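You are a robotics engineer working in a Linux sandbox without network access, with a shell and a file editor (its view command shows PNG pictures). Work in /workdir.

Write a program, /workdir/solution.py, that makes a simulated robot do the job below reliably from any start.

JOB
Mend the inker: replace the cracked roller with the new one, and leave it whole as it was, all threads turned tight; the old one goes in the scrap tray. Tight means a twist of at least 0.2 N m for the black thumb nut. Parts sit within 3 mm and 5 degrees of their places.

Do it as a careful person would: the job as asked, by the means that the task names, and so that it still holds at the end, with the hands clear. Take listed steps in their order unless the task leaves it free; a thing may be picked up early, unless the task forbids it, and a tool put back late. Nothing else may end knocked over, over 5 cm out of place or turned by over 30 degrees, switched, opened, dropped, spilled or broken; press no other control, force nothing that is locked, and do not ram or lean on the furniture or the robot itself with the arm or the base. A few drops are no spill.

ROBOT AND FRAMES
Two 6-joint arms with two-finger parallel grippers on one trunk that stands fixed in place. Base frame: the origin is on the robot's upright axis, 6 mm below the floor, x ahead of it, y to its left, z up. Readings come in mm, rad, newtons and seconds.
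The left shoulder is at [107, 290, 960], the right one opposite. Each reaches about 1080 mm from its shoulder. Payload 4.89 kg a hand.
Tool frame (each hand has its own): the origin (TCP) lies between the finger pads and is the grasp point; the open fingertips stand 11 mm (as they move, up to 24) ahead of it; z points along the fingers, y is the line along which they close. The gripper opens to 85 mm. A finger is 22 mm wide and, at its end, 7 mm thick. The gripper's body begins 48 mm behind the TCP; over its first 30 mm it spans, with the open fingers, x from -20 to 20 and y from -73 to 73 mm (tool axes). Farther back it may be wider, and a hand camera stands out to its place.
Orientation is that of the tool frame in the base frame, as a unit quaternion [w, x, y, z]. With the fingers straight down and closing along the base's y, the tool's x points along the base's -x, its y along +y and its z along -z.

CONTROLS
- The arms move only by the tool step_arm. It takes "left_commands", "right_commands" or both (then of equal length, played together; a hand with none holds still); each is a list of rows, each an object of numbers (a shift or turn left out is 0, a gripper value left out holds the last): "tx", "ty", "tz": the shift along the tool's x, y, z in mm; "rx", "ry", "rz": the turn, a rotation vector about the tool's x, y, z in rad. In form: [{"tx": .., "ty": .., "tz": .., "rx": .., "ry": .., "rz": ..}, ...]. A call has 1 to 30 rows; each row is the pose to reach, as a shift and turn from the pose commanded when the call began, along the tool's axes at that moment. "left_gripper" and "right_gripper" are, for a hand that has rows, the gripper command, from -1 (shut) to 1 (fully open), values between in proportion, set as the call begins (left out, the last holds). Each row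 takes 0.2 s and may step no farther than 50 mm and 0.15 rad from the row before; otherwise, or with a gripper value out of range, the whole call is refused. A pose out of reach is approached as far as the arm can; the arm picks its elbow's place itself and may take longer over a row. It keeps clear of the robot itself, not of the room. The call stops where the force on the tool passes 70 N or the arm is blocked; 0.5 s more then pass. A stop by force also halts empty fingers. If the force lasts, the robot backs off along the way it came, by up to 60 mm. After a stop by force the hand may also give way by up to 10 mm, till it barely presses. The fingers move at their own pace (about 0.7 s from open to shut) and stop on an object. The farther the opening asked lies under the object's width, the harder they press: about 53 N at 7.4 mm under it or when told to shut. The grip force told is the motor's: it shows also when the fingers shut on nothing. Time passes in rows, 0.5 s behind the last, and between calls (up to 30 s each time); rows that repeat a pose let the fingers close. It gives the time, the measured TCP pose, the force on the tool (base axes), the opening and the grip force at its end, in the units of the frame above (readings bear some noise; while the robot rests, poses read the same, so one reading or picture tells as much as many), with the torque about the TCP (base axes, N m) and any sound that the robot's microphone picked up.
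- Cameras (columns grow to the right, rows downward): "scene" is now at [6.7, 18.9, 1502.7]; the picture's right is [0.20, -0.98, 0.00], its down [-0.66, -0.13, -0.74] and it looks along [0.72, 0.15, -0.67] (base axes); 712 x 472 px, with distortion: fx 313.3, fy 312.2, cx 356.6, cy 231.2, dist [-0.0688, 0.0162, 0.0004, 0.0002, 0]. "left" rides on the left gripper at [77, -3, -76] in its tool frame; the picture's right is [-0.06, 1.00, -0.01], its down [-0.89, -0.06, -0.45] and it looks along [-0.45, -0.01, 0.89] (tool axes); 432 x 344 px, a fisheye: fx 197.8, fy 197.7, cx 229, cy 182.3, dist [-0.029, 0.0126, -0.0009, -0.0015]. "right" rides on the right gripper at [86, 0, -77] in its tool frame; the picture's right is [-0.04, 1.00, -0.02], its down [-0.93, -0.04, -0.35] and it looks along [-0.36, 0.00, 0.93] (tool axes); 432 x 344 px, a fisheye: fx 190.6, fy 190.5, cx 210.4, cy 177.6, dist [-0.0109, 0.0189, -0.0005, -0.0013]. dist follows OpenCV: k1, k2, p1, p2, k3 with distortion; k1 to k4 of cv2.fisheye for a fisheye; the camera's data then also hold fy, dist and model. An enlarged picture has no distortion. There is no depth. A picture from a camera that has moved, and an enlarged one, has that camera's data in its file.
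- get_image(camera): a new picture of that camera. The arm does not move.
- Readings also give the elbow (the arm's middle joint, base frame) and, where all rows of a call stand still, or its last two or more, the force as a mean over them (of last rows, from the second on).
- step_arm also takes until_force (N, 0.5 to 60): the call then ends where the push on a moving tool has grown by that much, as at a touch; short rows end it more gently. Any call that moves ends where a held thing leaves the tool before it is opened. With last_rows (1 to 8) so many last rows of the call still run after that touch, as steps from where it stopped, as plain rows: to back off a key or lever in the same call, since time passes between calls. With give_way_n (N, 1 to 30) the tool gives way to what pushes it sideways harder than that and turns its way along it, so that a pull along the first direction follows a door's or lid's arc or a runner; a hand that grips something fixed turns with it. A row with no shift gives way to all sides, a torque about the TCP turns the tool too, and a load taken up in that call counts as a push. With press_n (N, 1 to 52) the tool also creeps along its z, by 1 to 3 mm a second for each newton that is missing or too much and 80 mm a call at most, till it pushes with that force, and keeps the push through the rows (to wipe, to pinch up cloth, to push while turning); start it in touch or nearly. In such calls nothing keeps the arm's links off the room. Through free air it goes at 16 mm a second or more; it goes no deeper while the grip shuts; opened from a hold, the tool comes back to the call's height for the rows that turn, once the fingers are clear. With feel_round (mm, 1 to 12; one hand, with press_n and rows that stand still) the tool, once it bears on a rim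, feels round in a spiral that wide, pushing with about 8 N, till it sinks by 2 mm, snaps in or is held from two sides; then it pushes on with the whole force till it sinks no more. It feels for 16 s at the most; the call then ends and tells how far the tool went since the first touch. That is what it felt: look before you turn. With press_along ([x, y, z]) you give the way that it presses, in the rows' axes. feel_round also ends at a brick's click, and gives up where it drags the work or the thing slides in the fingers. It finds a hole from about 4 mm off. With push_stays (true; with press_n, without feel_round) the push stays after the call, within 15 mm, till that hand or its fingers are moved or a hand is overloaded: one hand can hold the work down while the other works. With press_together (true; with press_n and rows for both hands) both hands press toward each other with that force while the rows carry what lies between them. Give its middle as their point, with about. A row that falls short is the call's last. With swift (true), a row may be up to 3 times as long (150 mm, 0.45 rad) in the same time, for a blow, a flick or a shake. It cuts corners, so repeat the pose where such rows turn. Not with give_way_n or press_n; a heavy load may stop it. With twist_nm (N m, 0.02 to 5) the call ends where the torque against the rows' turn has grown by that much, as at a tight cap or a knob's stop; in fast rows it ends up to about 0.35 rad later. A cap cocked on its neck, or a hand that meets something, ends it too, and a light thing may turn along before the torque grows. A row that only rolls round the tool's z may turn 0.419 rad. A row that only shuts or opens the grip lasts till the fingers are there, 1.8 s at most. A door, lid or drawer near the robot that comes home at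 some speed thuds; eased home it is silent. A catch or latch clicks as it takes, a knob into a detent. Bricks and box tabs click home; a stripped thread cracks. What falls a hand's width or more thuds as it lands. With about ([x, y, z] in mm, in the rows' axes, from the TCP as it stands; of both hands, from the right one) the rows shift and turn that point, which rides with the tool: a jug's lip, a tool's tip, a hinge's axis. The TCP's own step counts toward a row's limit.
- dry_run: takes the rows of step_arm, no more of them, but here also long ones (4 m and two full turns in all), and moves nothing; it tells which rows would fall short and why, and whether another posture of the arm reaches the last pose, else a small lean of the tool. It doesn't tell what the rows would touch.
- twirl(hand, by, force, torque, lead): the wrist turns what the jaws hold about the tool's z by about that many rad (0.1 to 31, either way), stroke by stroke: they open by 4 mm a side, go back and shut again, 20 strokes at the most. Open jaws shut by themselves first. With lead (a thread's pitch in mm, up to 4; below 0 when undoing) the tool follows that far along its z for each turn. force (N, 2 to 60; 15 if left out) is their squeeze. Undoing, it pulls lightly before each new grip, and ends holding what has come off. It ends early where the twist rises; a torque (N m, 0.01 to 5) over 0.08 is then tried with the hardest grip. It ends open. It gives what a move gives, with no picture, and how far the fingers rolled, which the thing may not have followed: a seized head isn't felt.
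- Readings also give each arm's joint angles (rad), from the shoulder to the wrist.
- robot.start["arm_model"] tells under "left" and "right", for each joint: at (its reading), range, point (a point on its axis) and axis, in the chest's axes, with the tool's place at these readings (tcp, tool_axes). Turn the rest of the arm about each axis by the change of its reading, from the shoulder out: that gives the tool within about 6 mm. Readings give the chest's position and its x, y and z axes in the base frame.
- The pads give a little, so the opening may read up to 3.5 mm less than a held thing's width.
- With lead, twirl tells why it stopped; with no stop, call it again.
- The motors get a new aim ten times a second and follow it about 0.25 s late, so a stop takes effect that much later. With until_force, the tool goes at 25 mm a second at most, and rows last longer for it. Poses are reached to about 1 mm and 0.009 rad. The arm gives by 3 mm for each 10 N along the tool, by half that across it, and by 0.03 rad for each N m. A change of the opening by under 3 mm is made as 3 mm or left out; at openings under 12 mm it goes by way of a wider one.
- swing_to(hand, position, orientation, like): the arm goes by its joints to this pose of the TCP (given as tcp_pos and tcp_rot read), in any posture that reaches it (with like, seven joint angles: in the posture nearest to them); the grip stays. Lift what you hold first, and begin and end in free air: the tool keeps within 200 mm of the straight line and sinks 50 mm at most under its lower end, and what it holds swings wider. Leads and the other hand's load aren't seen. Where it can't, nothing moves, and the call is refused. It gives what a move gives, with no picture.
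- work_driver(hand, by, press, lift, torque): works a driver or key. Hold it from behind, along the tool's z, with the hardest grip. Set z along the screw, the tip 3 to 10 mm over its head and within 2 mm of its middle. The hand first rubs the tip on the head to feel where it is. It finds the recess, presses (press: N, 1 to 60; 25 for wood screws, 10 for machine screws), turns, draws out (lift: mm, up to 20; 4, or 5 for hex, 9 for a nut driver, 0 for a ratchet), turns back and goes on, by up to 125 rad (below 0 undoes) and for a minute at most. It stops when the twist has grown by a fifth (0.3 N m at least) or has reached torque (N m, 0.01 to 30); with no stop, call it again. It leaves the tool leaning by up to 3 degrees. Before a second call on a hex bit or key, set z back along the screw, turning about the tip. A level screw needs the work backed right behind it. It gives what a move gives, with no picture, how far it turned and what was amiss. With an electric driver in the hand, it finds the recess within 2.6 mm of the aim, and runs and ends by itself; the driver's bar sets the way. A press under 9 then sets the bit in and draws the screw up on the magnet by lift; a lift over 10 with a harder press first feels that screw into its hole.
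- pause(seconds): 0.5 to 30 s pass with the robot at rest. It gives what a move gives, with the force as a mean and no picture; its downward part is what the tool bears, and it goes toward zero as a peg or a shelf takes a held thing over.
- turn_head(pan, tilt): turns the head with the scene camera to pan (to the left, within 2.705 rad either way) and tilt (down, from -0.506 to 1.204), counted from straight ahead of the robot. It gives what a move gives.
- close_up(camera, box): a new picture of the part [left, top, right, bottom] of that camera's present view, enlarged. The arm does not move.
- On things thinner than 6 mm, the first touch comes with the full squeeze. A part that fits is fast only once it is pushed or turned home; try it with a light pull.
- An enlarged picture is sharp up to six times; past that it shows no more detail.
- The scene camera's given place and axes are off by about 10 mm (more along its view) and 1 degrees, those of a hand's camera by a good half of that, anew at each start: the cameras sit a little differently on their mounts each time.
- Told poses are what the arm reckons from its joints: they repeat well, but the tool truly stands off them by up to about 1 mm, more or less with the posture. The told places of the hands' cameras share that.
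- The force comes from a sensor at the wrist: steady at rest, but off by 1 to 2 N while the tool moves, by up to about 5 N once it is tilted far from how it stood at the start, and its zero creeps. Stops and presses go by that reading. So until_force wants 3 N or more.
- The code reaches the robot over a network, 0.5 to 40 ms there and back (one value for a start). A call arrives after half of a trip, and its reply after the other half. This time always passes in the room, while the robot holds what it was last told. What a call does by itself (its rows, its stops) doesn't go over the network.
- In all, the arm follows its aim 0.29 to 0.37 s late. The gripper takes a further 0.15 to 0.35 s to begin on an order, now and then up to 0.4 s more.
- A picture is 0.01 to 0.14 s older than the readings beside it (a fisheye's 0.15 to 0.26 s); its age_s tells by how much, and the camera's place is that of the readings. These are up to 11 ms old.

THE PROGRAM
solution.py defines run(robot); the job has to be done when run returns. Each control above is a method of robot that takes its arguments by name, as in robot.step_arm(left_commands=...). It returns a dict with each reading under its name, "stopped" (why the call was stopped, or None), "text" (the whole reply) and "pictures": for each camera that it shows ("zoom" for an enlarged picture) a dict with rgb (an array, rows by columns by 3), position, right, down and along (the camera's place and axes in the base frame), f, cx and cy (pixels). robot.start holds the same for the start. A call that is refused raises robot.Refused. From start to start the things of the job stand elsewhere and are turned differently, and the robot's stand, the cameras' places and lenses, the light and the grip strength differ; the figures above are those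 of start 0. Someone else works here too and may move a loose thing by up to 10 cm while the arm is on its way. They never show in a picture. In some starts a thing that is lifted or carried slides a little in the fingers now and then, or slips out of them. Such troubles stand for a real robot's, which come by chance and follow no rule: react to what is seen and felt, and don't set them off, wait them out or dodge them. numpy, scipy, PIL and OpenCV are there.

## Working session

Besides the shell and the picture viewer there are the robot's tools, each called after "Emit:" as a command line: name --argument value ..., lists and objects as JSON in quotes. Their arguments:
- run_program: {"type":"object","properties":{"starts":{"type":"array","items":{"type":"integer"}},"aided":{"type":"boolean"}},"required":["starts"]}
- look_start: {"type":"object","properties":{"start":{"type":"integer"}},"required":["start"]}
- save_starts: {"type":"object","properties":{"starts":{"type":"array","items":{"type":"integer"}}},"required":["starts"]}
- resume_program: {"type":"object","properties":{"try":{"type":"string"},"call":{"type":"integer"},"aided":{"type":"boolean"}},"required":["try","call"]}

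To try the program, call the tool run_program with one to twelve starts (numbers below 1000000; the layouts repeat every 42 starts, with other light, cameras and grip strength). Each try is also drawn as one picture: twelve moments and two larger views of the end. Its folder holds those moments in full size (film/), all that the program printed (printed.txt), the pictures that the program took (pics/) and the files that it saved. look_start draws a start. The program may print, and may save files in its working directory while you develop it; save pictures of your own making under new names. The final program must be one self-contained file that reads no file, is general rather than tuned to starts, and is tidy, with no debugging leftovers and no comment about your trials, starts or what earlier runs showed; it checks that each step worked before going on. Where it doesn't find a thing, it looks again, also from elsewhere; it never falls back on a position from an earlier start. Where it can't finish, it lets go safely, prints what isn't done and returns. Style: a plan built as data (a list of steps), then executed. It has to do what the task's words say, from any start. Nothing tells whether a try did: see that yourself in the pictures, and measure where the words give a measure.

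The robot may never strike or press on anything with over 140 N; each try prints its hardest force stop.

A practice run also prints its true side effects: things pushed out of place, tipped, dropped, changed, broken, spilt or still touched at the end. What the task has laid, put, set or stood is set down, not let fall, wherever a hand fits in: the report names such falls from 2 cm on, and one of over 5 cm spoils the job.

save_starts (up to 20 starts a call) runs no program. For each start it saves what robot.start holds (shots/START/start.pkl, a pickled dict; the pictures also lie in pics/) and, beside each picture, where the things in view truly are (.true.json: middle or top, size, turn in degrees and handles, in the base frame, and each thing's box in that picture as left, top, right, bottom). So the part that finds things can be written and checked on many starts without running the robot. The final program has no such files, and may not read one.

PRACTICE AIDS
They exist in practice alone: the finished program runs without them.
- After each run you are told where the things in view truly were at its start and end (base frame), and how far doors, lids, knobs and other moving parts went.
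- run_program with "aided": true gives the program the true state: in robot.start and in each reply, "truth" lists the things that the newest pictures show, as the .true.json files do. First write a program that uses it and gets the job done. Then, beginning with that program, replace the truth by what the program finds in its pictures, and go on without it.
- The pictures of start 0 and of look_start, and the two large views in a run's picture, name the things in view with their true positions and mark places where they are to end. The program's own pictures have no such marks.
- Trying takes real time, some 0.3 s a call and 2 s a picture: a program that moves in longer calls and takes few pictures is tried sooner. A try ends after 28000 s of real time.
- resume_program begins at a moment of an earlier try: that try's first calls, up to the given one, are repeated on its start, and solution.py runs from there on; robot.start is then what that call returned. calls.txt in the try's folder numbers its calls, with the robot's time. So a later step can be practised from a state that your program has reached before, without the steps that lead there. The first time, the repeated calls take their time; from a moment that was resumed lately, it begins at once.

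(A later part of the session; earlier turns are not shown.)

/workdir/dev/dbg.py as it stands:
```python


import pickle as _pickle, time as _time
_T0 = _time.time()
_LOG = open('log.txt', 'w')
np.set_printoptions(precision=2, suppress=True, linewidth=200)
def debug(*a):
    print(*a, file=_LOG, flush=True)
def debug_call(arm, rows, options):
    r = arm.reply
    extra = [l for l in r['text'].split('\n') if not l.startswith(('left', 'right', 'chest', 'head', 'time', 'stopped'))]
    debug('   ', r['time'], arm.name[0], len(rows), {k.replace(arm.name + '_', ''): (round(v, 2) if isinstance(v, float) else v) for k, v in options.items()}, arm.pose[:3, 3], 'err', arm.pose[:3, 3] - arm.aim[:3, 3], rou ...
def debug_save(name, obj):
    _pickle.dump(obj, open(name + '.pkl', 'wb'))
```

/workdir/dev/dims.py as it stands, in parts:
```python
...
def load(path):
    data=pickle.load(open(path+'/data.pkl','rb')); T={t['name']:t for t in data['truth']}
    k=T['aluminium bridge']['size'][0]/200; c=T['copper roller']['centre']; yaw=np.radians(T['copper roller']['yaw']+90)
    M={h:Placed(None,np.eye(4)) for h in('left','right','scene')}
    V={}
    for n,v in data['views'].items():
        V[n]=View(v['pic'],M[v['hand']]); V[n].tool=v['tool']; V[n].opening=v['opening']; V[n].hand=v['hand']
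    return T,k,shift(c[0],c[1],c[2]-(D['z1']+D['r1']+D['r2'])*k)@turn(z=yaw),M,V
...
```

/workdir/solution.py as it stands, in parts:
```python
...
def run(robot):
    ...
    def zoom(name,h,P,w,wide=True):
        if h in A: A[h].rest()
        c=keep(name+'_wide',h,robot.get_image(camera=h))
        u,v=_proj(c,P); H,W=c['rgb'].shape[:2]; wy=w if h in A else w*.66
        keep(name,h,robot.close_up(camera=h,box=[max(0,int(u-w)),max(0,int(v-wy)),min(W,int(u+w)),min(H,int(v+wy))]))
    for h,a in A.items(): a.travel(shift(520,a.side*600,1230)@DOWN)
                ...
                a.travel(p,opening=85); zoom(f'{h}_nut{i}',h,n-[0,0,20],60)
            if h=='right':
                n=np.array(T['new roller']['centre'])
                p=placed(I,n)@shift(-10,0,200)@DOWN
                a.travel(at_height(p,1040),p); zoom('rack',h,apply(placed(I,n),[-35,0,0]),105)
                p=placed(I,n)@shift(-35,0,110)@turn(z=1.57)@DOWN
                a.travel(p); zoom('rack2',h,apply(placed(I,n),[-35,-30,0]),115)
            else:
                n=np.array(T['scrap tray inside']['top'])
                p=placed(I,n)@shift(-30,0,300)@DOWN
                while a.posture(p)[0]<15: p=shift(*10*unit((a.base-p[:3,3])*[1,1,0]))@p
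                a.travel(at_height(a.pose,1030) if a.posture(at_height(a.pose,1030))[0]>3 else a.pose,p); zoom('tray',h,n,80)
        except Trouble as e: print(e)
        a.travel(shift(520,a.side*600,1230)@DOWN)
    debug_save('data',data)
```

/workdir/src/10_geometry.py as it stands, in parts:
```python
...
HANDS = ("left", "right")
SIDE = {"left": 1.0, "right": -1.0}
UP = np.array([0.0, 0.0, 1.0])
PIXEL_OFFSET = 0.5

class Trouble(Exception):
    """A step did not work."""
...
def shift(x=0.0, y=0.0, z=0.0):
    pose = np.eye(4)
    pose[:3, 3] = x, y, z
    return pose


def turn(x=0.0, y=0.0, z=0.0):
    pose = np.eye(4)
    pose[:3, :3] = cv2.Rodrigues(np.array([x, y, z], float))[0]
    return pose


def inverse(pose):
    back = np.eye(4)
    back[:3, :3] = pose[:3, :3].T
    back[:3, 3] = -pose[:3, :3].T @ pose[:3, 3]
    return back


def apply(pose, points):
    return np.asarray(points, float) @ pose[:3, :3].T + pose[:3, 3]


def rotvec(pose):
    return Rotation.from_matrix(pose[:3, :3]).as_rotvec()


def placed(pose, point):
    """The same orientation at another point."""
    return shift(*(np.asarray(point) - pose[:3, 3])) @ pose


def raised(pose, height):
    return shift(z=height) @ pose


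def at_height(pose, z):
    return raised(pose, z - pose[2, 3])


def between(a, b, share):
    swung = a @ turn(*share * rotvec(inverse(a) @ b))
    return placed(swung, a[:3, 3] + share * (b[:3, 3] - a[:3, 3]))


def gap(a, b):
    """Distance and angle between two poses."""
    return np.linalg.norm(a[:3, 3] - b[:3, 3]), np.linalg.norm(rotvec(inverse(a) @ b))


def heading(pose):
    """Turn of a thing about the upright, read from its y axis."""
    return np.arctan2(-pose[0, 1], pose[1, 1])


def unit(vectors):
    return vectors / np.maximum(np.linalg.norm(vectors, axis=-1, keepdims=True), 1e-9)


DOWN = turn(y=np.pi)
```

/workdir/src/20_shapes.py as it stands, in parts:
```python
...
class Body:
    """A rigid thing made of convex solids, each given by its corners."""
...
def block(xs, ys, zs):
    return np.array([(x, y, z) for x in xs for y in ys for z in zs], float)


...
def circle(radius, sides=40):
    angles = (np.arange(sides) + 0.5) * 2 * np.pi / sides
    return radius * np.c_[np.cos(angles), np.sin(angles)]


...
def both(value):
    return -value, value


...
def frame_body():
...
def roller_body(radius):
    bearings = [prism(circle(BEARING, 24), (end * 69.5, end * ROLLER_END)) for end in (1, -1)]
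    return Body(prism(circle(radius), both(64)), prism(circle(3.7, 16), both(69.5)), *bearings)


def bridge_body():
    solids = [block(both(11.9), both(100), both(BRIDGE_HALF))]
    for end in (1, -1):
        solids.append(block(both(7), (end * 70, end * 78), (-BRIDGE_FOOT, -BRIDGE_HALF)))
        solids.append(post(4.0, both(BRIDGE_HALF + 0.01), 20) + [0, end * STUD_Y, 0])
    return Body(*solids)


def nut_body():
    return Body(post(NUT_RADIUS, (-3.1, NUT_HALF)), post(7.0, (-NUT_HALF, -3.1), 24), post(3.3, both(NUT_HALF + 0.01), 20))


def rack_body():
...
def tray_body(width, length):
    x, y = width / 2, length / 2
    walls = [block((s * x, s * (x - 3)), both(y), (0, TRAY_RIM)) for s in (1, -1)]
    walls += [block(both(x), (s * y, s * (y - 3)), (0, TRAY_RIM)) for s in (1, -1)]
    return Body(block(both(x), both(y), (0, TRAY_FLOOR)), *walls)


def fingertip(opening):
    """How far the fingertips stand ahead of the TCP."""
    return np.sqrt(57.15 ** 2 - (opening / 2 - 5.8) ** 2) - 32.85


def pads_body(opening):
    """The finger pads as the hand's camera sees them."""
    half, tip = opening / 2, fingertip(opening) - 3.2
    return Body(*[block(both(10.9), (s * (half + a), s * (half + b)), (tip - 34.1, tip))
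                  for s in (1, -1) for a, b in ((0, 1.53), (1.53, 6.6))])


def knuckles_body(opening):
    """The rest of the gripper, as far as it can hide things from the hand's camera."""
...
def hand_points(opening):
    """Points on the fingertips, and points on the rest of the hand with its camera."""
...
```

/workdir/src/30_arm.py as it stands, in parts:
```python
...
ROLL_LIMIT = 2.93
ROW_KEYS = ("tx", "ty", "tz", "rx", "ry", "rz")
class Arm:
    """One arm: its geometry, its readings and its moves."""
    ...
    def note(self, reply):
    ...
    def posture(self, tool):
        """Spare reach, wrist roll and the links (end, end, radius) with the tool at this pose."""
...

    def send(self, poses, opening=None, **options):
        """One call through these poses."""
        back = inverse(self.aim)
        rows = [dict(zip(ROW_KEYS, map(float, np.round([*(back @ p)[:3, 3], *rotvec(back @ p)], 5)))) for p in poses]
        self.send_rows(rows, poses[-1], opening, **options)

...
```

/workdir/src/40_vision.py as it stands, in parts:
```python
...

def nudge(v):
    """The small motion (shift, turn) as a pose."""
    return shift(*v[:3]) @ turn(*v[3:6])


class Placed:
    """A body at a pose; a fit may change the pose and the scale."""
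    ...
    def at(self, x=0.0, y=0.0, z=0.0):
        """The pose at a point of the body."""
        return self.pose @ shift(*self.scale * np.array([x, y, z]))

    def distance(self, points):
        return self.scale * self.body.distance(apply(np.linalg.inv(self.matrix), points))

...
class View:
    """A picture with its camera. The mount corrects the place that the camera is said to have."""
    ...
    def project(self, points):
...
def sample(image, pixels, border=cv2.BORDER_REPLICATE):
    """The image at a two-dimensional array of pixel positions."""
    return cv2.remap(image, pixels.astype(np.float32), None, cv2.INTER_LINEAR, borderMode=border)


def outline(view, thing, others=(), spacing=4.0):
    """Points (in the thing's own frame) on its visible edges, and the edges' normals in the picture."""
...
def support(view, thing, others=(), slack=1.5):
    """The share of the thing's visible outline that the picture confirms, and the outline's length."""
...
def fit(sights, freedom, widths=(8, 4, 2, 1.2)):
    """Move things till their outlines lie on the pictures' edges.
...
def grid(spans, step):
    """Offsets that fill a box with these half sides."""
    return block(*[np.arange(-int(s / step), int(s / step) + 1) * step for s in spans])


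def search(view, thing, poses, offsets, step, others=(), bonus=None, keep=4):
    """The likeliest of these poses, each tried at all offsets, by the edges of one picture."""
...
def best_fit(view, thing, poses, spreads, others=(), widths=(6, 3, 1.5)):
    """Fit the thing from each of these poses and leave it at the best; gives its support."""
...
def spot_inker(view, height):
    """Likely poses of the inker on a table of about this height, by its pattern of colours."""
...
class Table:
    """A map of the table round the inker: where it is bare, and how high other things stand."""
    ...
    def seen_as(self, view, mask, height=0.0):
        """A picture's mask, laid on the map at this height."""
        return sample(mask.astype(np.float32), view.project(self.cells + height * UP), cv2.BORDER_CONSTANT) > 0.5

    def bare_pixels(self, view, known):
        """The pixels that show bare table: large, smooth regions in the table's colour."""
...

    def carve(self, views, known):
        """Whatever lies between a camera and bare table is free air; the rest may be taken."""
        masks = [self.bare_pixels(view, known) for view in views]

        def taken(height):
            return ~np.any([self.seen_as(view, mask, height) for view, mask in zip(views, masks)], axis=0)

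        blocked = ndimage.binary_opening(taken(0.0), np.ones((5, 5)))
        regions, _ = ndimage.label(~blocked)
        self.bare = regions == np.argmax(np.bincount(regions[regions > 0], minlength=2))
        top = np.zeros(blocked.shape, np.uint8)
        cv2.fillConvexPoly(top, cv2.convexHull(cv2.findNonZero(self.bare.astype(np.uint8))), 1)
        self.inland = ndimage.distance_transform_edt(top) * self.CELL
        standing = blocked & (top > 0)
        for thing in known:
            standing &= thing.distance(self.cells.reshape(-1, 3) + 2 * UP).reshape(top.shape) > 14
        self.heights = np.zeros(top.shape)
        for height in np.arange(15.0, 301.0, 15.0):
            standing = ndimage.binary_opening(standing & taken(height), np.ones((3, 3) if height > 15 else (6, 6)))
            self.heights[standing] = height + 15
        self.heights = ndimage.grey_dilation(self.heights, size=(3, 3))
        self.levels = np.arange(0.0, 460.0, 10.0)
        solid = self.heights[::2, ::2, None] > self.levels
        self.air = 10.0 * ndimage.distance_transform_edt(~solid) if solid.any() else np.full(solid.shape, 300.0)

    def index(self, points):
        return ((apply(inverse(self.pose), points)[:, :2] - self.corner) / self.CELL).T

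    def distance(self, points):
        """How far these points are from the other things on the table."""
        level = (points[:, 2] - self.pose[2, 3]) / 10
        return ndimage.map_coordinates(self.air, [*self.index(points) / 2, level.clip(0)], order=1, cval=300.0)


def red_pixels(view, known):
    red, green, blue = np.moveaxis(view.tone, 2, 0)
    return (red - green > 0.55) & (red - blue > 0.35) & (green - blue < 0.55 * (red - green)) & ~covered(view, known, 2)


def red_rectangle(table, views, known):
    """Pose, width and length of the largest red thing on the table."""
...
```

View /tmp/a.png

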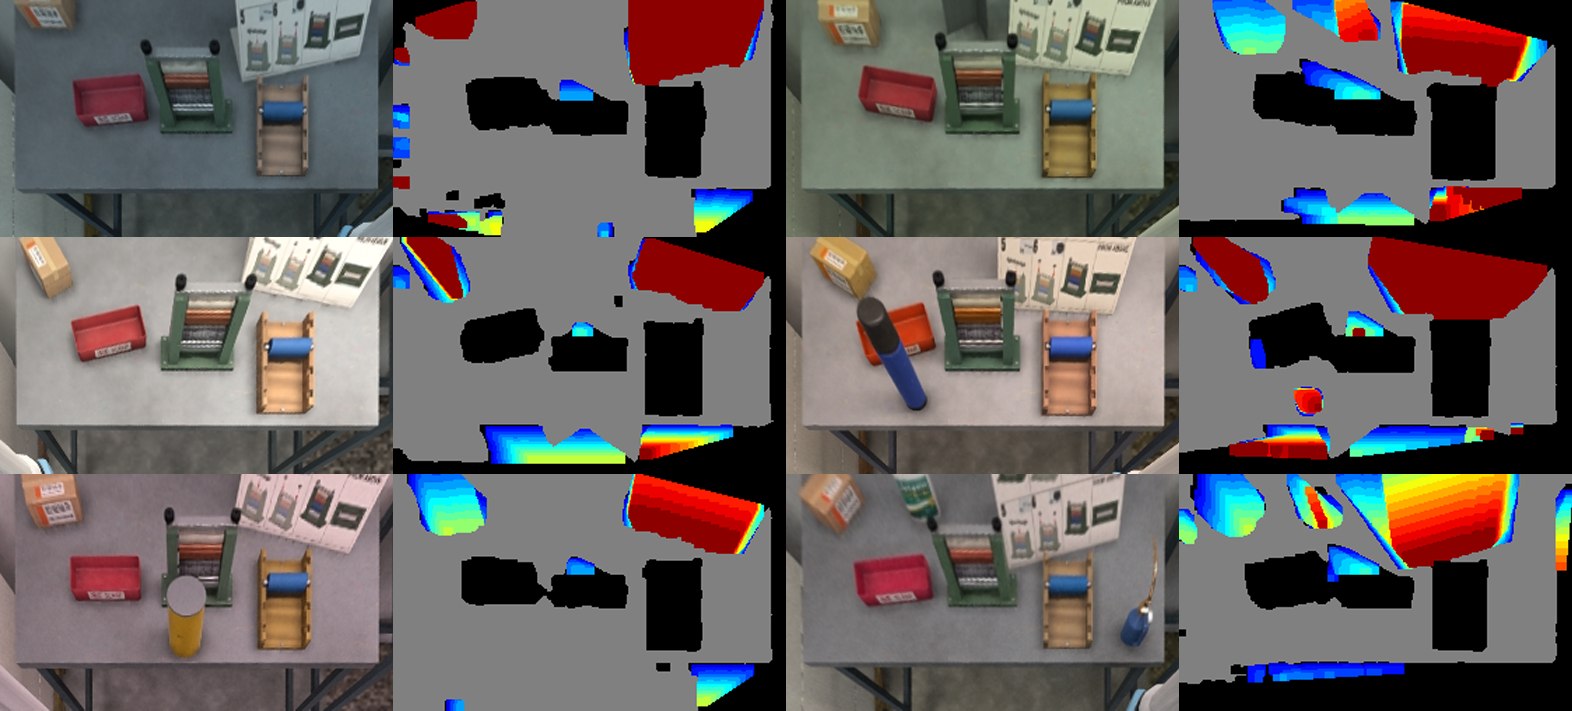

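```bash
cd /workdir; python3 - <<'E'
s=open('src/40_vision.py').read()
a=s.index("    def carve(self"); b=s.index("    def index(self")
s=s[:a]+'''    def carve(self, overview, views, known):
        """What lies between a camera and bare table is free air, if the overview or two other views say so."""
        masks = [(view, self.bare_pixels(view, known)) for view in (overview, *views)]

        def taken(height):
            free = [self.seen_as(view, mask, height) for view, mask in masks]
            return ~free[0] & (np.sum(free[1:], axis=0) < 2)

        middle = self.cells.shape[0] // 2
        rows = self.seen_as(*masks[0])[:middle, 70:-70].mean(axis=1)
        self.front = self.corner[0] + self.CELL * max(np.flatnonzero(rows[:-25] < 0.25), default=0)
        depth = apply(inverse(self.pose), self.cells)[..., 0]
        blocked = ndimage.binary_opening(taken(0.0), np.ones((6, 6)))
        self.bare = ~blocked & (depth > self.front)
        apart = np.min([thing.distance(self.cells.reshape(-1, 3) + 2 * UP) for thing in known], axis=0).reshape(depth.shape)
        standing = ndimage.binary_opening(blocked & (depth > self.front + 10) & (apart > 20), np.ones((6, 6)))
        self.heights = np.zeros(depth.shape)
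        for height in np.arange(15.0, 286.0, 15.0):
            self.heights[standing] = height
            standing = ndimage.binary_opening(standing & taken(height), np.ones((2, 2)))
        self.heights = ndimage.grey_dilation(self.heights, size=(3, 3))
        # Right behind the job's things no camera sees the table.
        self.heights = np.where(depth > 0, np.minimum(self.heights, 3 * (apart - 30)), self.heights)
        solid = self.heights[::2, ::2, None] > np.arange(0.0, 460.0, 10.0)
        self.air = np.full(solid.shape, 300.0)
        if solid.any():
            self.air = 10.0 * (ndimage.distance_transform_edt(~solid) - ndimage.distance_transform_edt(solid))

    def is_bare(self, points):
        return ndimage.map_coordinates(self.bare, self.index(points), order=0).all()

'''+s[b:]
s=s.replace("(red - green > 0.55) & (red - blue > 0.35) & (green - blue < 0.55 * (red - green)) &","(red - green > 0.5) & (red - blue > 0.3) &")
open('src/40_vision.py','w').write(s)

s=open('src/30_arm.py').read()
a=s.index("    def send(self")
s=s[:a]+'''    def within_reach(self, tool):
        """This pose, drawn toward the shoulder till the arm reaches it."""
        while self.posture(tool)[0] < 12 and np.linalg.norm((self.base - tool[:3, 3])[:2]) > 400:
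            tool = shift(*5 * unit((self.base - tool[:3, 3]) * [1, 1, 0])) @ tool
        return tool

    def send(self, steps, opening=None, **options):
        """One call; each step is a shift and a turn from the pose last aimed at."""
        rows = [dict(zip(ROW_KEYS, map(float, np.round(step, 5)))) for step in steps]
        if opening is not None:
            options[self.name + "_gripper"] = float(np.clip(opening / 42.5 - 1, -1, 1))
        self.note(self.robot.step_arm(**{self.name + "_commands": rows}, **options))
        self.aim = self.aim @ nudge(steps[-1])
        if self.stopped or "press_n" in options:
            self.aim = self.pose
        debug_call(self, rows, options)  #DBG

    def way(self, start, goal, pace=40.0):
        """Poses along a straight line, easing in and out, with the wrist rolling inside its range."""
        rolls = [self.posture(pose)[1] for pose in (start, goal)]
        first, last = start @ turn(z=rolls[0]), goal @ turn(z=rolls[1])
        count = int(np.ceil(1.25 * max(gap(start, goal)[0] / pace, gap(start, goal)[1] / 0.145, 0.1)))
        while True:
            shares = np.arange(count + 1) / count
            shares -= 0.25 * np.sin(2 * np.pi * shares) / (2 * np.pi)
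            poses = [between(first, last, s) @ turn(z=-rolls[0] - s * (rolls[1] - rolls[0])) for s in shares]
            if max(gap(a, b)[1] for a, b in zip(poses, poses[1:])) < 0.148:
                return poses[1:]
            count += 1

    def travel(self, *goals, opening=None, pace=40.0):
        """Move through free air by way of these poses."""
        poses = [pose for leg in zip((self.aim, *goals), goals) for pose in self.way(*leg, pace)] + [goals[-1]]
        for first in range(0, len(poses), 30):
            back = inverse(self.aim)
            self.send([motion(back @ pose) for pose in poses[first:first + 30]], opening)
            if self.stopped:
                raise Trouble(f"the {self.name} arm was stopped: {self.stopped}")
        self.aim = between(self.aim, self.pose, 0.4)

    def steer(self, goal):
        """A short move that takes out the difference between the readings and the goal."""
        self.send([motion(inverse(self.pose) @ goal)] * 2)

    def feel(self, legs, force):
        """Go by these legs (shift in the base frame, mm a row) till something pushes back; tells whether it did."""
        steps, done = [], np.zeros(3)
        for leg, pace in legs:
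            count = int(np.ceil(np.linalg.norm(leg) / pace))
            steps += [np.r_[self.aim[:3, :3].T @ (done + leg * (i + 1) / count), 0, 0, 0] for i in range(count)]
            done = done + leg
        self.send(steps, until_force=force)
        return bool(self.stopped)

    def screw(self, hold, angle, rise, pace, opening=None, wait=0, **options):
        """Turn about the axis of a nut that lies at hold in the hand; anticlockwise from above is positive."""
        axis, centre = hold[:3, 2], hold[:3, 3]
        if abs(axis[2]) > 0.9999:
            axis, centre = -UP, np.zeros(3)
        else:
            pace = min(pace, 0.145)
        count = min(int(np.ceil(abs(angle) / pace)), 30 - wait)
        steps = [np.zeros(6)] * wait
        for share in np.arange(1, count + 1) / count:
            swing = share * angle * axis
            steps.append(np.r_[centre - apply(turn(*swing), centre) + share * rise * axis, swing])
        self.send(steps, opening, **options)

    def rise(self, height, rows=1, opening=None):
        self.send([np.r_[height * self.aim[2, :3], 0, 0, 0]] * rows, opening)

    def grip(self, opening):
        self.rise(0.0, opening=opening)

    def rest(self):
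        self.note(self.robot.pause(seconds=0.5))
'''
open('src/30_arm.py','w').write(s)
s=open('src/40_vision.py').read()
n='''def nudge(v):
    """The small motion (shift, turn) as a pose."""
    return shift(*v[:3]) @ turn(*v[3:6])


'''
s=s.replace(n,''); open('src/40_vision.py','w').write(s)
s=open('src/10_geometry.py').read()
s=s.replace("def placed(pose",'''def nudge(step):
    """A shift and a turn as a pose."""
    return shift(*step[:3]) @ turn(*step[3:6])


def motion(pose):
    """A pose as a shift and a turn."""
    return np.r_[pose[:3, 3], rotvec(pose)]


def placed(pose''')
open('src/10_geometry.py','w').write(s)
E
cat > src/50_parts.py <<'E'


# ---------------------------------------------------------------- the loose parts

class Part(Placed):
    """A loose part. half is half its width in the fingers, foot how far it reaches below its origin."""

    spins = [np.eye(4)]
    sides, leans = (np.pi / 2, -np.pi / 2), np.radians([0, -6, 6, -12, 12, -20, 20])

    def __init__(self, name, body, half, foot, pose, scale):
        super().__init__(body, pose, scale)
        self.name, self.half, self.foot = name, half * scale, foot * scale

    def grasp(self, side, lean, depth):
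        """The tool's pose in the part's frame, with the fingertips this far below the part's origin."""
        ahead = (depth - 11 * abs(np.sin(lean))) / np.cos(lean)
        return turn(z=side) @ DOWN @ turn(y=lean) @ shift(z=ahead - fingertip(2 * self.half))

    def grasps(self):
        """Pairs of a grasp and what speaks against it."""
        return [(self.grasp(side, lean, depth), 5 * lean ** 2 + 0.12 * (self.depths[0] - depth))
                for side in self.sides for lean in self.leans for depth in self.depths]

    def level(self, pose):
        return shift(*pose[:3, 3]) @ turn(z=heading(pose))

    def extent(self, pose, margin=0.0):
        """The corners of a box round the part at this pose."""
        corners = self.scale * self.body.corners
        return apply(pose, block(*zip(corners.min(axis=0) - margin, corners.max(axis=0) + margin)))

    def hull_points(self):
        low, high = self.scale * self.body.corners.min(axis=0), self.scale * self.body.corners.max(axis=0)
        return block((low[0], high[0]), np.linspace(low[1], high[1], 9), (low[2], high[2]))


class Roller(Part):
    spins = [turn(y=a) for a in np.radians(np.arange(-180, 180, 5))]
    depths = (17, 14, 11)
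    loose = (3, 3, 2, 0.02, 0, 0.03, 0)
    gripped = (0.5, 3, 3, 0.05, 0, 0.005, 0)

    def __init__(self, name, radius, pose, scale):
        super().__init__(name, roller_body(radius), radius, radius, pose, scale)


class Bridge(Part):
    depths = (12, 9, 6, 3.5)
    loose = (3, 3, 1, 0.005, 0.01, 0.03, 0)
    gripped = (0.5, 3, 3, 0.05, 0.01, 0.005, 0)

    def __init__(self, name, pose, scale):
        super().__init__(name, bridge_body(), 12.0, BRIDGE_FOOT, pose, scale)


class Nut(Part):
    spins = [turn(z=a) for a in np.radians(np.arange(-180, 180, 20))]
    sides, leans = (0.0,), np.radians([0, -8, -14])
    loose = (3, 3, 0.7, 0, 0, 0, 0)
    gripped = (3, 0.5, 2, 0.01, 0.04, 0, 0)

    def __init__(self, name, pose, scale):
        super().__init__(name, nut_body(), 13.6, NUT_HALF, pose, scale)
        self.depths = (self.foot - 2.0,)
E
cat > src/60_bench.py <<'E'


# ---------------------------------------------------------------- what is known of the bench

WORK_HEIGHT = 740.0  # only where the first search begins; the cameras measure the table
HAND_MOUNT = (5, 5, 5, 0.008, 0.008, 0.008, 0)
HEAD_MOUNT = (10, 10, 15, 0.02, 0.02, 0.02, 0)


class Bench:
    """The robot, its cameras and where everything stands."""

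    def __init__(self, robot):
        self.robot = robot
        self.arms = {name: Arm(robot, name) for name in HANDS}
        self.mounts = {name: Placed(None, np.eye(4)) for name in (*HANDS, "scene")}
        self.first = {name: View(robot.start["pictures"][name], mount) for name, mount in self.mounts.items()}
        self.wide = {name: View(robot.start["pictures"][name], mount) for name, mount in self.mounts.items()}
        self.lenses = {name: inverse(arm.pose) @ self.wide[name].told for name, arm in self.arms.items()}
        self.frame = self.rack = self.tray = self.table = None
        self.parts = {}

    # Pictures

    def look(self, camera, points=None):
        """A camera's whole picture, or an enlarged one of these points."""
        wide = self.wide[camera]
        if camera in HANDS:
            self.arms[camera].rest()
            wide.told = self.arms[camera].pose @ self.lenses[camera]
        if points is None:
            view = View(self.robot.get_image(camera=camera)["pictures"][camera], wide.mount)
            wide.told = view.told
        else:
            pixels = wide.project(points)
            low = pixels.min(axis=0).clip(0, wide.size - 40)
            high = pixels.max(axis=0).clip(low + 40, wide.size)
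            view = View(self.robot.close_up(camera=camera, box=[int(v) for v in (*low, *high)])["pictures"]["zoom"], wide.mount)
        debug_look(self, camera, view)  #DBG
        return view

    def fingers(self, arm):
        return [Placed(pads_body(arm.opening), arm.pose), Placed(knuckles_body(arm.opening), arm.pose)]

    def things(self, *without):
        return [t for t in (self.frame, self.rack, self.tray, *self.parts.values()) if t and t not in without]

    def home(self, arm):
        return shift(520, 600 * arm.side, 1230) @ DOWN

    def face(self, point):
        self.robot.turn_head(pan=float(np.arctan2(point[1], point[0])), tilt=0.75)
        self.robot.pause(seconds=0.5)
        return self.look("scene")

    # The first survey

    def survey(self):
        """Find the inker, the rack, the tray and the other things, and calibrate the cameras on the way."""
        for arm in self.arms.values():
            arm.travel(self.home(arm), opening=85)
        inker, overview, closer = self.spot()
        views, sights = [self.first[name] for name in HANDS], []
        for name, arm in self.arms.items():
            views.append(self.look(name))
            sights += self.calibrate(arm)
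            self.measure(arm, inker, sights)
            arm.travel(arm.within_reach(inker.pose @ shift(-150, 230 * arm.side, 400) @ DOWN))
            views.append(self.look(name))
            arm.travel(self.home(arm))
        self.register(closer, inker)
        self.furnish(inker)
        self.find_rack(overview, (closer, [inker], []))
        self.table = Table(self.frame.pose)
        pose, width, length = red_rectangle(self.table, [overview, *views[2:]], self.things())
        if pose is None:
            raise Trouble("the scrap tray is not to be seen")
        self.tray, self.tray_size = Placed(tray_body(width, length), pose), np.array([width, length])
        self.table.carve(overview, views, self.things())
        debug_survey(self, overview)  #DBG

    def spot(self):
        """The inker as the head sees it, with the pictures that show it."""
        for pan in (0.0, 0.3, -0.3):
            likeness, pose = spot_inker(self.face([np.cos(pan), np.sin(pan)]), WORK_HEIGHT)
            overview = self.face(pose[:3, 3])
            inker = Placed(self.whole_inker(), pose)
            closer = self.look("scene", apply(pose, block(both(70), both(190), (-20, 220))))
            results = []
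            for scale in (0.91, 0.97, 1.03, 1.09):
                inker.scale = scale
                poses = search(closer, inker, [pose @ turn(z=a) for a in (-0.06, 0, 0.06)], grid((40, 24, 0), 4), 4, keep=1)
                score = best_fit(closer, inker, poses, (10, 10, 0, 0.01, 0.01, 0.05, 0.03), widths=(8, 4, 2, 1.5))
                results.append((score, shift(*inker.pose[:3, 3]) @ turn(z=heading(inker.pose)), inker.scale))
            score, inker.pose, inker.scale = max(results, key=lambda r: r[0])
            debug("spot", likeness, [r[0] for r in results], inker.pose[:3, 3], inker.scale)  #DBG
            if likeness > 0.5 and score > 0.5:
                return inker, overview, closer
        raise Trouble("the inker is not to be seen")

    @staticmethod
    def assembly(frame):
        """The parts where they sit in the whole inker."""
        scale, foot, parts = frame.scale, STACK_FOOT, []
        for name, radius in (("cracked roller", 22.0), ("copper roller", 17.9), ("cream roller", 14.0)):
            parts.append(Roller(name, radius, frame.at(z=foot + radius), scale))
            foot += 2 * radius - 0.1
        parts.append(Bridge("bridge", frame.at(z=FRAME_TOP + BRIDGE_HALF), scale))
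        return parts + [Nut(f"{side} nut", frame.at(y=SIDE[side] * STUD_Y, z=BRIDGE_TOP + NUT_HALF), scale) for side in HANDS]

    def whole_inker(self):
        frame = Placed(frame_body(), np.eye(4))
        return Body(*frame.body.solids, *[apply(part.pose, part.body.solids[0]) for part in self.assembly(frame)])

    def calibrate(self, arm):
        """Find where the hand's camera really sits, by the fingers that it sees."""
        mount, sights = self.mounts[arm.name], []
        for opening in (30, 85):
            arm.grip(opening)
            view = self.look(arm.name, apply(arm.pose, block(both(22), both(opening / 2 + 20), (-30, 35))))
            pads, knuckles = self.fingers(arm)
            sights.append((view, [pads], [knuckles]))
        results = []
        for pose in search(view, pads, [pads.pose], grid((18, 18, 18), 1.5), 1.5, [knuckles], keep=3):
            mount.pose = shift(*view.told[:3, :3].T @ (pads.pose - pose)[:3, 3])
            fit(sights, {mount: HAND_MOUNT})
            results.append((sum(support(v, things[0], others)[0] for v, things, others in sights), mount.pose))
        mount.pose = max(results, key=lambda r: r[0])[1]
        debug("fingers", arm.name, [r[0] for r in results], motion(mount.pose) * [1, 1, 1, 57, 57, 57])  #DBG
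        return sights

    def measure(self, arm, inker, sights):
        """Fit the inker and the hand's camera to views from two sides."""
        for number, bearing in enumerate((0.15, 0.9)):
            arm.travel(arm.within_reach(inker.at(z=100) @ turn(z=-arm.side * bearing) @ turn(y=-0.62) @ DOWN @ shift(-80, 0, -250)))
            view = self.look(arm.name, apply(inker.matrix, block(both(65), both(135), (0, 200))))
            if number == 0:
                across = grid((70, 50, 0), 4) @ arm.pose[:3, :3].T
                poses = search(view, inker, [shift(*d * arm.pose[:3, 2]) @ inker.pose for d in range(-40, 41, 16)], across, 4, keep=3)
                best_fit(view, inker, poses, (10, 10, 10, 0, 0, 0.03, 0), self.fingers(arm), (8, 4, 2))
            sights.append((view, [inker], self.fingers(arm)))
        fit(sights, {inker: (10, 10, 10, 0, 0, 0.03, 0.03), **{self.mounts[name]: HAND_MOUNT for name in HANDS}}, (8, 5, 3, 2, 1.2))
        scores = [support(view, inker, others)[0] for view, _, others in sights[-2:]]
        debug("measure", arm.name, scores, inker.pose[:3, 3], np.degrees(heading(inker.pose)), inker.scale, motion(self.mounts[arm.name].pose) * [1, 1, 1, 57, 57, 57])  #DBG
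        if min(scores) < 0.4:
            raise Trouble("the hand's camera does not confirm the inker")

    def register(self, view, inker):
        """Correct the head's camera so that it sees the inker where the hands do."""
        seen = search(view, inker, [inker.pose], grid((90, 60, 0), 3), 3, keep=1)[0]
        view.mount.pose = view.mount.pose @ shift(*view.pose[:3, :3].T @ (inker.pose - seen)[:3, 3])
        fit([(view, [inker], [])], {view.mount: (20, 20, 30, 0.02, 0.02, 0.02, 0)}, (10, 6, 3, 1.5))

    def furnish(self, inker):
        self.frame = Placed(frame_body(), inker.pose, inker.scale)
        self.parts = {part.name: part for part in self.assembly(self.frame)}
        self.seats = {name: inverse(self.frame.pose) @ part.pose for name, part in self.parts.items()}
        self.seats["new roller"] = self.seats["cracked roller"]

    def find_rack(self, overview, inker_sight):
        """The rack is searched for round the blue roller that it carries."""
        scale = self.frame.scale
        red, green, blue = np.moveaxis(overview.tone, 2, 0)
        blueness = blue - 0.7 * red - 0.3 * green
        spots = apply(self.frame.at(z=RACK_SEAT_Z), grid((250, 600, 0), 6))

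        def mean_at(points):
            return sample(blueness, overview.project(spots[:, None] + scale * points @ self.frame.pose[:3, :3].T)).mean(axis=1)

        along = np.linspace(-55, 55, 9)
        contrast = mean_at(block((-14, 0, 14), along, (0,))) - np.maximum(*[mean_at(block((x,), along, (0,))) for x in both(50)])
        roller = Roller("new roller", 22.0, placed(self.frame.pose, spots[contrast.argmax()]), scale)
        view = self.look("scene", apply(roller.pose, block((-250, 170), both(170), (-35, 10))))
        rack = Placed(rack_body(), at_height(roller.pose, self.frame.pose[2, 3]), scale)
        poses = search(view, rack, [rack.pose @ turn(z=a) for a in np.arange(-0.2, 0.21, 0.04)], grid((160, 120, 0), 4), 4)
        score = best_fit(view, rack, poses, (5, 5, 0, 0, 0, 0.03, 0), [roller])
        fit([inker_sight, (view, [rack], [roller])], {view.mount: HEAD_MOUNT, rack: (5, 5, 0, 0, 0, 0.02, 0)}, (3, 1.5))
        poses = search(view, roller, [placed(rack.pose, roller.pose[:3, 3])], grid((20, 20, 0), 2), 2, [rack], keep=2)
        found = best_fit(view, roller, poses, roller.loose, [rack])
        debug("rack", contrast.max(), score, found, rack.pose[:3, 3], np.degrees(heading(rack.pose)), roller.pose[:3, 3], motion(view.mount.pose) * [1, 1, 1, 57, 57, 57])  #DBG
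        if min(score, found) < 0.35:
            raise Trouble("the rack with the new roller is not to be seen")
        roller.pose = roller.level(roller.pose)
        self.rack, self.parts[roller.name] = rack, roller

    # Room to move

    def crowding(self, arm, tool, opening, things, load=None):
        """What speaks against this tool pose: about 1 for each limit that is just kept."""
        spare, roll, links = arm.posture(tool)
        if spare < 3 or abs(roll) > ROLL_LIMIT:
            return IMPOSSIBLE
        tips, rest = (apply(tool, points) for points in hand_points(opening))
        if load is not None:
            rest = np.vstack([rest, tips, apply(tool, load)])
        points = np.vstack([tips, rest])
        near = [t.distance(points) for t in things if np.linalg.norm((t.pose - tool)[:2, 3]) < 300]
        room = np.min([points[:, 2] - self.frame.pose[2, 3], *near], axis=0)
        bones = np.vstack([np.linspace(a, b, 8) for a, b, _ in links])
        girth = np.repeat([radius for _, _, radius in links], 8)
        airy = min(self.table.distance(points).min(), (self.table.distance(bones) - girth).min())
        arm_room = (np.minimum(self.frame.distance(bones), bones[:, 2] - self.frame.pose[2, 3]) - girth).min()
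        shortfalls = [(12 - spare) / 8, (1.0 - room[:len(tips)].min()) / 0.5, (4 - room[len(tips):].min()) / 2, (20 - arm_room) / 6]
        return float(np.exp(np.minimum(shortfalls, 8)).sum() + 2 * np.logaddexp(0, (18 - airy) / 8))

    def go(self, arm, goal, opening=None, part=None, hold=None):
        """Take the hand, with what it holds, to a pose in free air: up, across and down."""
        for other in self.arms.values():
            if other is not arm and gap(other.pose, self.home(other))[0] > 20:
                other.travel(*self.route(other, self.home(other), other.opening))
        arm.travel(*self.route(arm, goal, max(opening or 0, arm.opening), part, hold), opening=opening)

    def route(self, arm, goal, opening, part=None, hold=None):
        load = apply(hold, part.hull_points()) if part else np.zeros((0, 3))
        things = self.things(part)
        if gap(arm.aim, goal)[0] < 25 and gap(arm.aim, goal)[1] < 0.3:
            return [goal]
        things.append(Placed(Body(block(both(35), both(112), (0, 200))), self.frame.pose, self.frame.scale))
        routes = []
        for level in self.frame.pose[2, 3] + np.array([0, 120, 180, 250, 280, 330, 380]):
            ends = [arm.within_reach(at_height(p, level)) if p[2, 3] < level else p for p in (arm.aim, goal)]
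            worst = max(self.crowding(arm, raised(p, -6), opening, things, load) for p in arm.way(*ends, 20))
            routes.append((worst + level / 150, ends))
            if worst < 0.3:
                break
        ends = min(routes, key=lambda r: r[0])[1]
        debug("  route", np.array([r[0] for r in routes]))  #DBG
        return [p for p in ends if p is not arm.aim and p is not goal] + [goal]
E
sed -i 's/^PIXEL_OFFSET = 0.5/&\nIMPOSSIBLE = 1e4/' src/10_geometry.py
cat >> dev/dbg.py <<'E'
_N = [0]
_TRUTH = {}
def debug_look(b, camera, view):
    _N[0] += 1
    view.number = _N[0]
    arm = b.arms.get(camera)
    state = lambda t: (t.pose, t.scale)
    debug_save('v%03d' % _N[0], dict(camera=camera, rgb=view.rgb, told=view.told, focal=view.focal, centre=view.centre, model=view.model, dist=view.dist, mount=view.mount.pose,
        tool=arm and arm.pose, opening=arm and arm.opening, parts={n: state(p) for n, p in b.parts.items()}, frame=b.frame and state(b.frame), rack=b.rack and state(b.rack), tray=b.tray and (b.tray.pose, b.tray_size)))
    debug('  view', _N[0], camera)
def debug_truth(name, point=None):
    key = {'cream roller': 'cream rider roller', 'bridge': 'aluminium bridge', 'left nut': 'black thumb nut', 'right nut': 'black thumb nut', 'tray': 'scrap tray inside'}.get(name, name)
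    c = [t for t in _TRUTH.get('now', []) if t['name'] == key]
    if not c: return ''
    t = min(c, key=lambda t: 0 if point is None else np.linalg.norm(np.array(t.get('centre', t.get('top'))) - point))
    return f"truth {t.get('centre', t.get('top'))} yaw {t['yaw'] + 90} tilt {t.get('tilt')}"
class Spy:
    def __init__(s, robot): s._r = robot
    def __getattr__(s, n):
        a = getattr(s._r, n)
        if n in ('get_image', 'close_up'):
            def f(**k):
                r = a(**k); _TRUTH['now'] = r.get('truth', []); return r
            return f
        return a
def debug_survey(b, overview):
    tb = b.table
    im = sample(overview.rgb, overview.project(tb.cells))[..., ::-1]
    hm = cv2.applyColorMap((tb.heights.clip(0) * 0.8).astype(np.uint8), cv2.COLORMAP_JET); hm[tb.heights <= 0] = 0; hm[tb.bare & (tb.heights <= 0)] = 128
    cv2.imwrite('map.png', np.hstack([im[::-1, ::-1], hm[::-1, ::-1]]))
    debug('tray', b.tray.pose[:3, 3], np.degrees(heading(b.tray.pose)), b.tray_size, 'front', tb.front)
def debug_view(view, things, others=(), tag=''):
    z = 2 if view.rgb.shape[1] < 500 else 1.5
    im = cv2.resize(np.ascontiguousarray(view.rgb[..., ::-1]), None, fx=z, fy=z, interpolation=cv2.INTER_CUBIC)
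    for t, col in zip(things, [(0, 255, 255), (255, 0, 255), (0, 255, 0), (255, 255, 0)] * 3):
        l, n = outline(view, t, [*things, *others], spacing=5)
        for p in view.project(apply(t.matrix, l)): cv2.circle(im, tuple(np.round(((p + .5) * z - .5) * 16).astype(int).tolist()), 14, col, -1, cv2.LINE_AA, 4)
    cv2.putText(im, f'{view.number} {tag}', (4, 26), 0, 0.9, (0, 0, 255), 2)
    cv2.imwrite('o%03d.jpg' % view.number, im)
E
cat > dev/main_survey.py <<'E'


def run(robot):
    b=Bench(Spy(robot)); b.survey()
    print('wall',_time.time()-_T0)
    a=b.arms['left']; P=shift(620,300,1150)@DOWN
    a.travel(P)
    rng=np.random.default_rng(0)
    for i in range(12):
        g=P@nudge(np.r_[rng.normal(0,1,2),4*(i%2),rng.normal(0,.005,3)])
        a.steer(g); e=motion(inverse(g)@a.pose); a.rest(); debug('steer',e*[1,1,1,1e3,1e3,1e3],motion(inverse(g)@a.pose)*[1,1,1,1e3,1e3,1e3])
E
cat src/*.py dev/dbg.py dev/main_survey.py > solution.py
```

```text
(no output)
```

Emit:
run_program --starts '[38,29,27,16]' --aided true

```text
start 38: the program ran to its end; ended at 93 s after 71 calls; force stops 0; side effects: none; picture: runs/010_start38/film.png
truly, at the start (base frame, mm): cream rider roller middle [855.0, 117.0, 887.0], turned -78.0 degrees; copper roller middle [855.0, 117.0, 855.0], turned -78.0 degrees; new roller middle [908.0, -179.0, 776.0], turned -78.0 degrees; aluminium bridge middle [855.0, 117.0, 906.0], turned -78.0 degrees; black thumb nut middle [837.0, 205.0, 924.0], turned -78.0 degrees; black thumb nut middle [874.0, 29.0, 924.0], turned -78.0 degrees; cracked roller middle [855.0, 117.0, 815.0], turned -78.0 degrees; scrap tray inside top [814.0, 430.0, 744.0], turned -78.0 degrees
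truly, at the end (base frame, mm): cream rider roller middle [855.0, 117.0, 887.0], turned -78.0 degrees; copper roller middle [855.0, 117.0, 855.0], turned -78.0 degrees; new roller middle [908.0, -179.0, 776.0], turned -78.0 degrees; aluminium bridge middle [855.0, 117.0, 906.0], turned -78.0 degrees; black thumb nut middle [837.0, 205.0, 924.0], turned -78.0 degrees; black thumb nut middle [874.0, 29.0, 924.0], turned -78.0 degrees; cracked roller middle [855.0, 117.0, 815.0], turned -78.0 degrees; scrap tray inside top [814.0, 430.0, 744.0], turned -78.0 degrees
wall 56.333412647247314

start 29: the program ran to its end; ended at 92 s after 71 calls; force stops 0; side effects: none; picture: runs/010_start29/film.png
truly, at the start (base frame, mm): cream rider roller middle [793.0, -11.0, 895.0], turned -97.0 degrees; copper roller middle [793.0, -11.0, 861.0], turned -97.0 degrees; new roller middle [746.0, -307.0, 777.0], turned -97.0 degrees; aluminium bridge middle [793.0, -11.0, 915.0], turned -97.0 degrees; black thumb nut middle [805.0, 85.0, 934.0], turned -97.0 degrees; black thumb nut middle [781.0, -106.0, 934.0], turned -97.0 degrees; cracked roller middle [793.0, -11.0, 818.0], turned -97.0 degrees; scrap tray inside top [878.0, 277.0, 742.0], turned -81.0 degrees
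truly, at the end (base frame, mm): cream rider roller middle [793.0, -11.0, 895.0], turned -97.0 degrees; copper roller middle [793.0, -11.0, 861.0], turned -97.0 degrees; new roller middle [746.0, -307.0, 777.0], turned -97.0 degrees; aluminium bridge middle [793.0, -11.0, 915.0], turned -97.0 degrees; black thumb nut middle [805.0, 85.0, 934.0], turned -97.0 degrees; black thumb nut middle [781.0, -106.0, 934.0], turned -97.0 degrees; cracked roller middle [793.0, -11.0, 818.0], turned -97.0 degrees; scrap tray inside top [878.0, 277.0, 742.0], turned -81.0 degrees
wall 56.341965198516846

start 27: the program ran to its end; ended at 97 s after 71 calls; force stops 0; side effects: none; picture: runs/010_start27/film.png
truly, at the start (base frame, mm): cream rider roller middle [828.0, -25.0, 881.0], turned -77.0 degrees; copper roller middle [828.0, -25.0, 848.0], turned -77.0 degrees; new roller middle [887.0, -319.0, 768.0], turned -77.0 degrees; aluminium bridge middle [828.0, -25.0, 900.0], turned -77.0 degrees; black thumb nut middle [807.0, 65.0, 918.0], turned -77.0 degrees; black thumb nut middle [849.0, -114.0, 918.0], turned -77.0 degrees; cracked roller middle [828.0, -25.0, 808.0], turned -77.0 degrees; scrap tray inside top [802.0, 260.0, 736.0], turned -77.0 degrees
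truly, at the end (base frame, mm): cream rider roller middle [828.0, -25.0, 881.0], turned -77.0 degrees; copper roller middle [828.0, -25.0, 848.0], turned -77.0 degrees; new roller middle [887.0, -319.0, 768.0], turned -77.0 degrees; aluminium bridge middle [828.0, -25.0, 900.0], turned -77.0 degrees; black thumb nut middle [807.0, 65.0, 918.0], turned -77.0 degrees; black thumb nut middle [849.0, -114.0, 918.0], turned -77.0 degrees; cracked roller middle [828.0, -25.0, 808.0], turned -77.0 degrees; scrap tray inside top [802.0, 260.0, 736.0], turned -77.0 degrees; scrap tray middle [802.0, 260.0, 751.0], turned -77.0 degrees
wall 58.511767864227295

start 16: the program ran to its end; ended at 95 s after 71 calls; force stops 0; side effects: none; picture: runs/010_start16/film.png
truly, at the start (base frame, mm): cream rider roller middle [786.0, 34.0, 870.0], turned -88.0 degrees; copper roller middle [786.0, 34.0, 840.0], turned -88.0 degrees; new roller middle [782.0, -267.0, 766.0], turned -88.0 degrees; aluminium bridge middle [786.0, 34.0, 888.0], turned -88.0 degrees; black thumb nut middle [783.0, 119.0, 905.0], turned -88.0 degrees; black thumb nut middle [789.0, -51.0, 905.0], turned -88.0 degrees; cracked roller middle [786.0, 34.0, 802.0], turned -88.0 degrees; scrap tray inside top [820.0, 354.0, 736.0], turned -76.0 degrees; scrap tray middle [820.0, 354.0, 752.0], turned -76.0 degrees; fountain additive bottle middle [722.0, -503.0, 882.0], turned -34.0 degrees
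truly, at the end (base frame, mm): cream rider roller middle [786.0, 34.0, 870.0], turned -88.0 degrees; copper roller middle [786.0, 34.0, 840.0], turned -88.0 degrees; new roller middle [782.0, -267.0, 766.0], turned -88.0 degrees; aluminium bridge middle [786.0, 34.0, 888.0], turned -88.0 degrees; black thumb nut middle [783.0, 119.0, 905.0], turned -88.0 degrees; black thumb nut middle [789.0, -51.0, 905.0], turned -88.0 degrees; cracked roller middle [786.0, 34.0, 802.0], turned -88.0 degrees; scrap tray inside top [820.0, 354.0, 736.0], turned -76.0 degrees; fountain additive bottle middle [722.0, -503.0, 882.0], turned -34.0 degrees
wall 57.84155082702637
```

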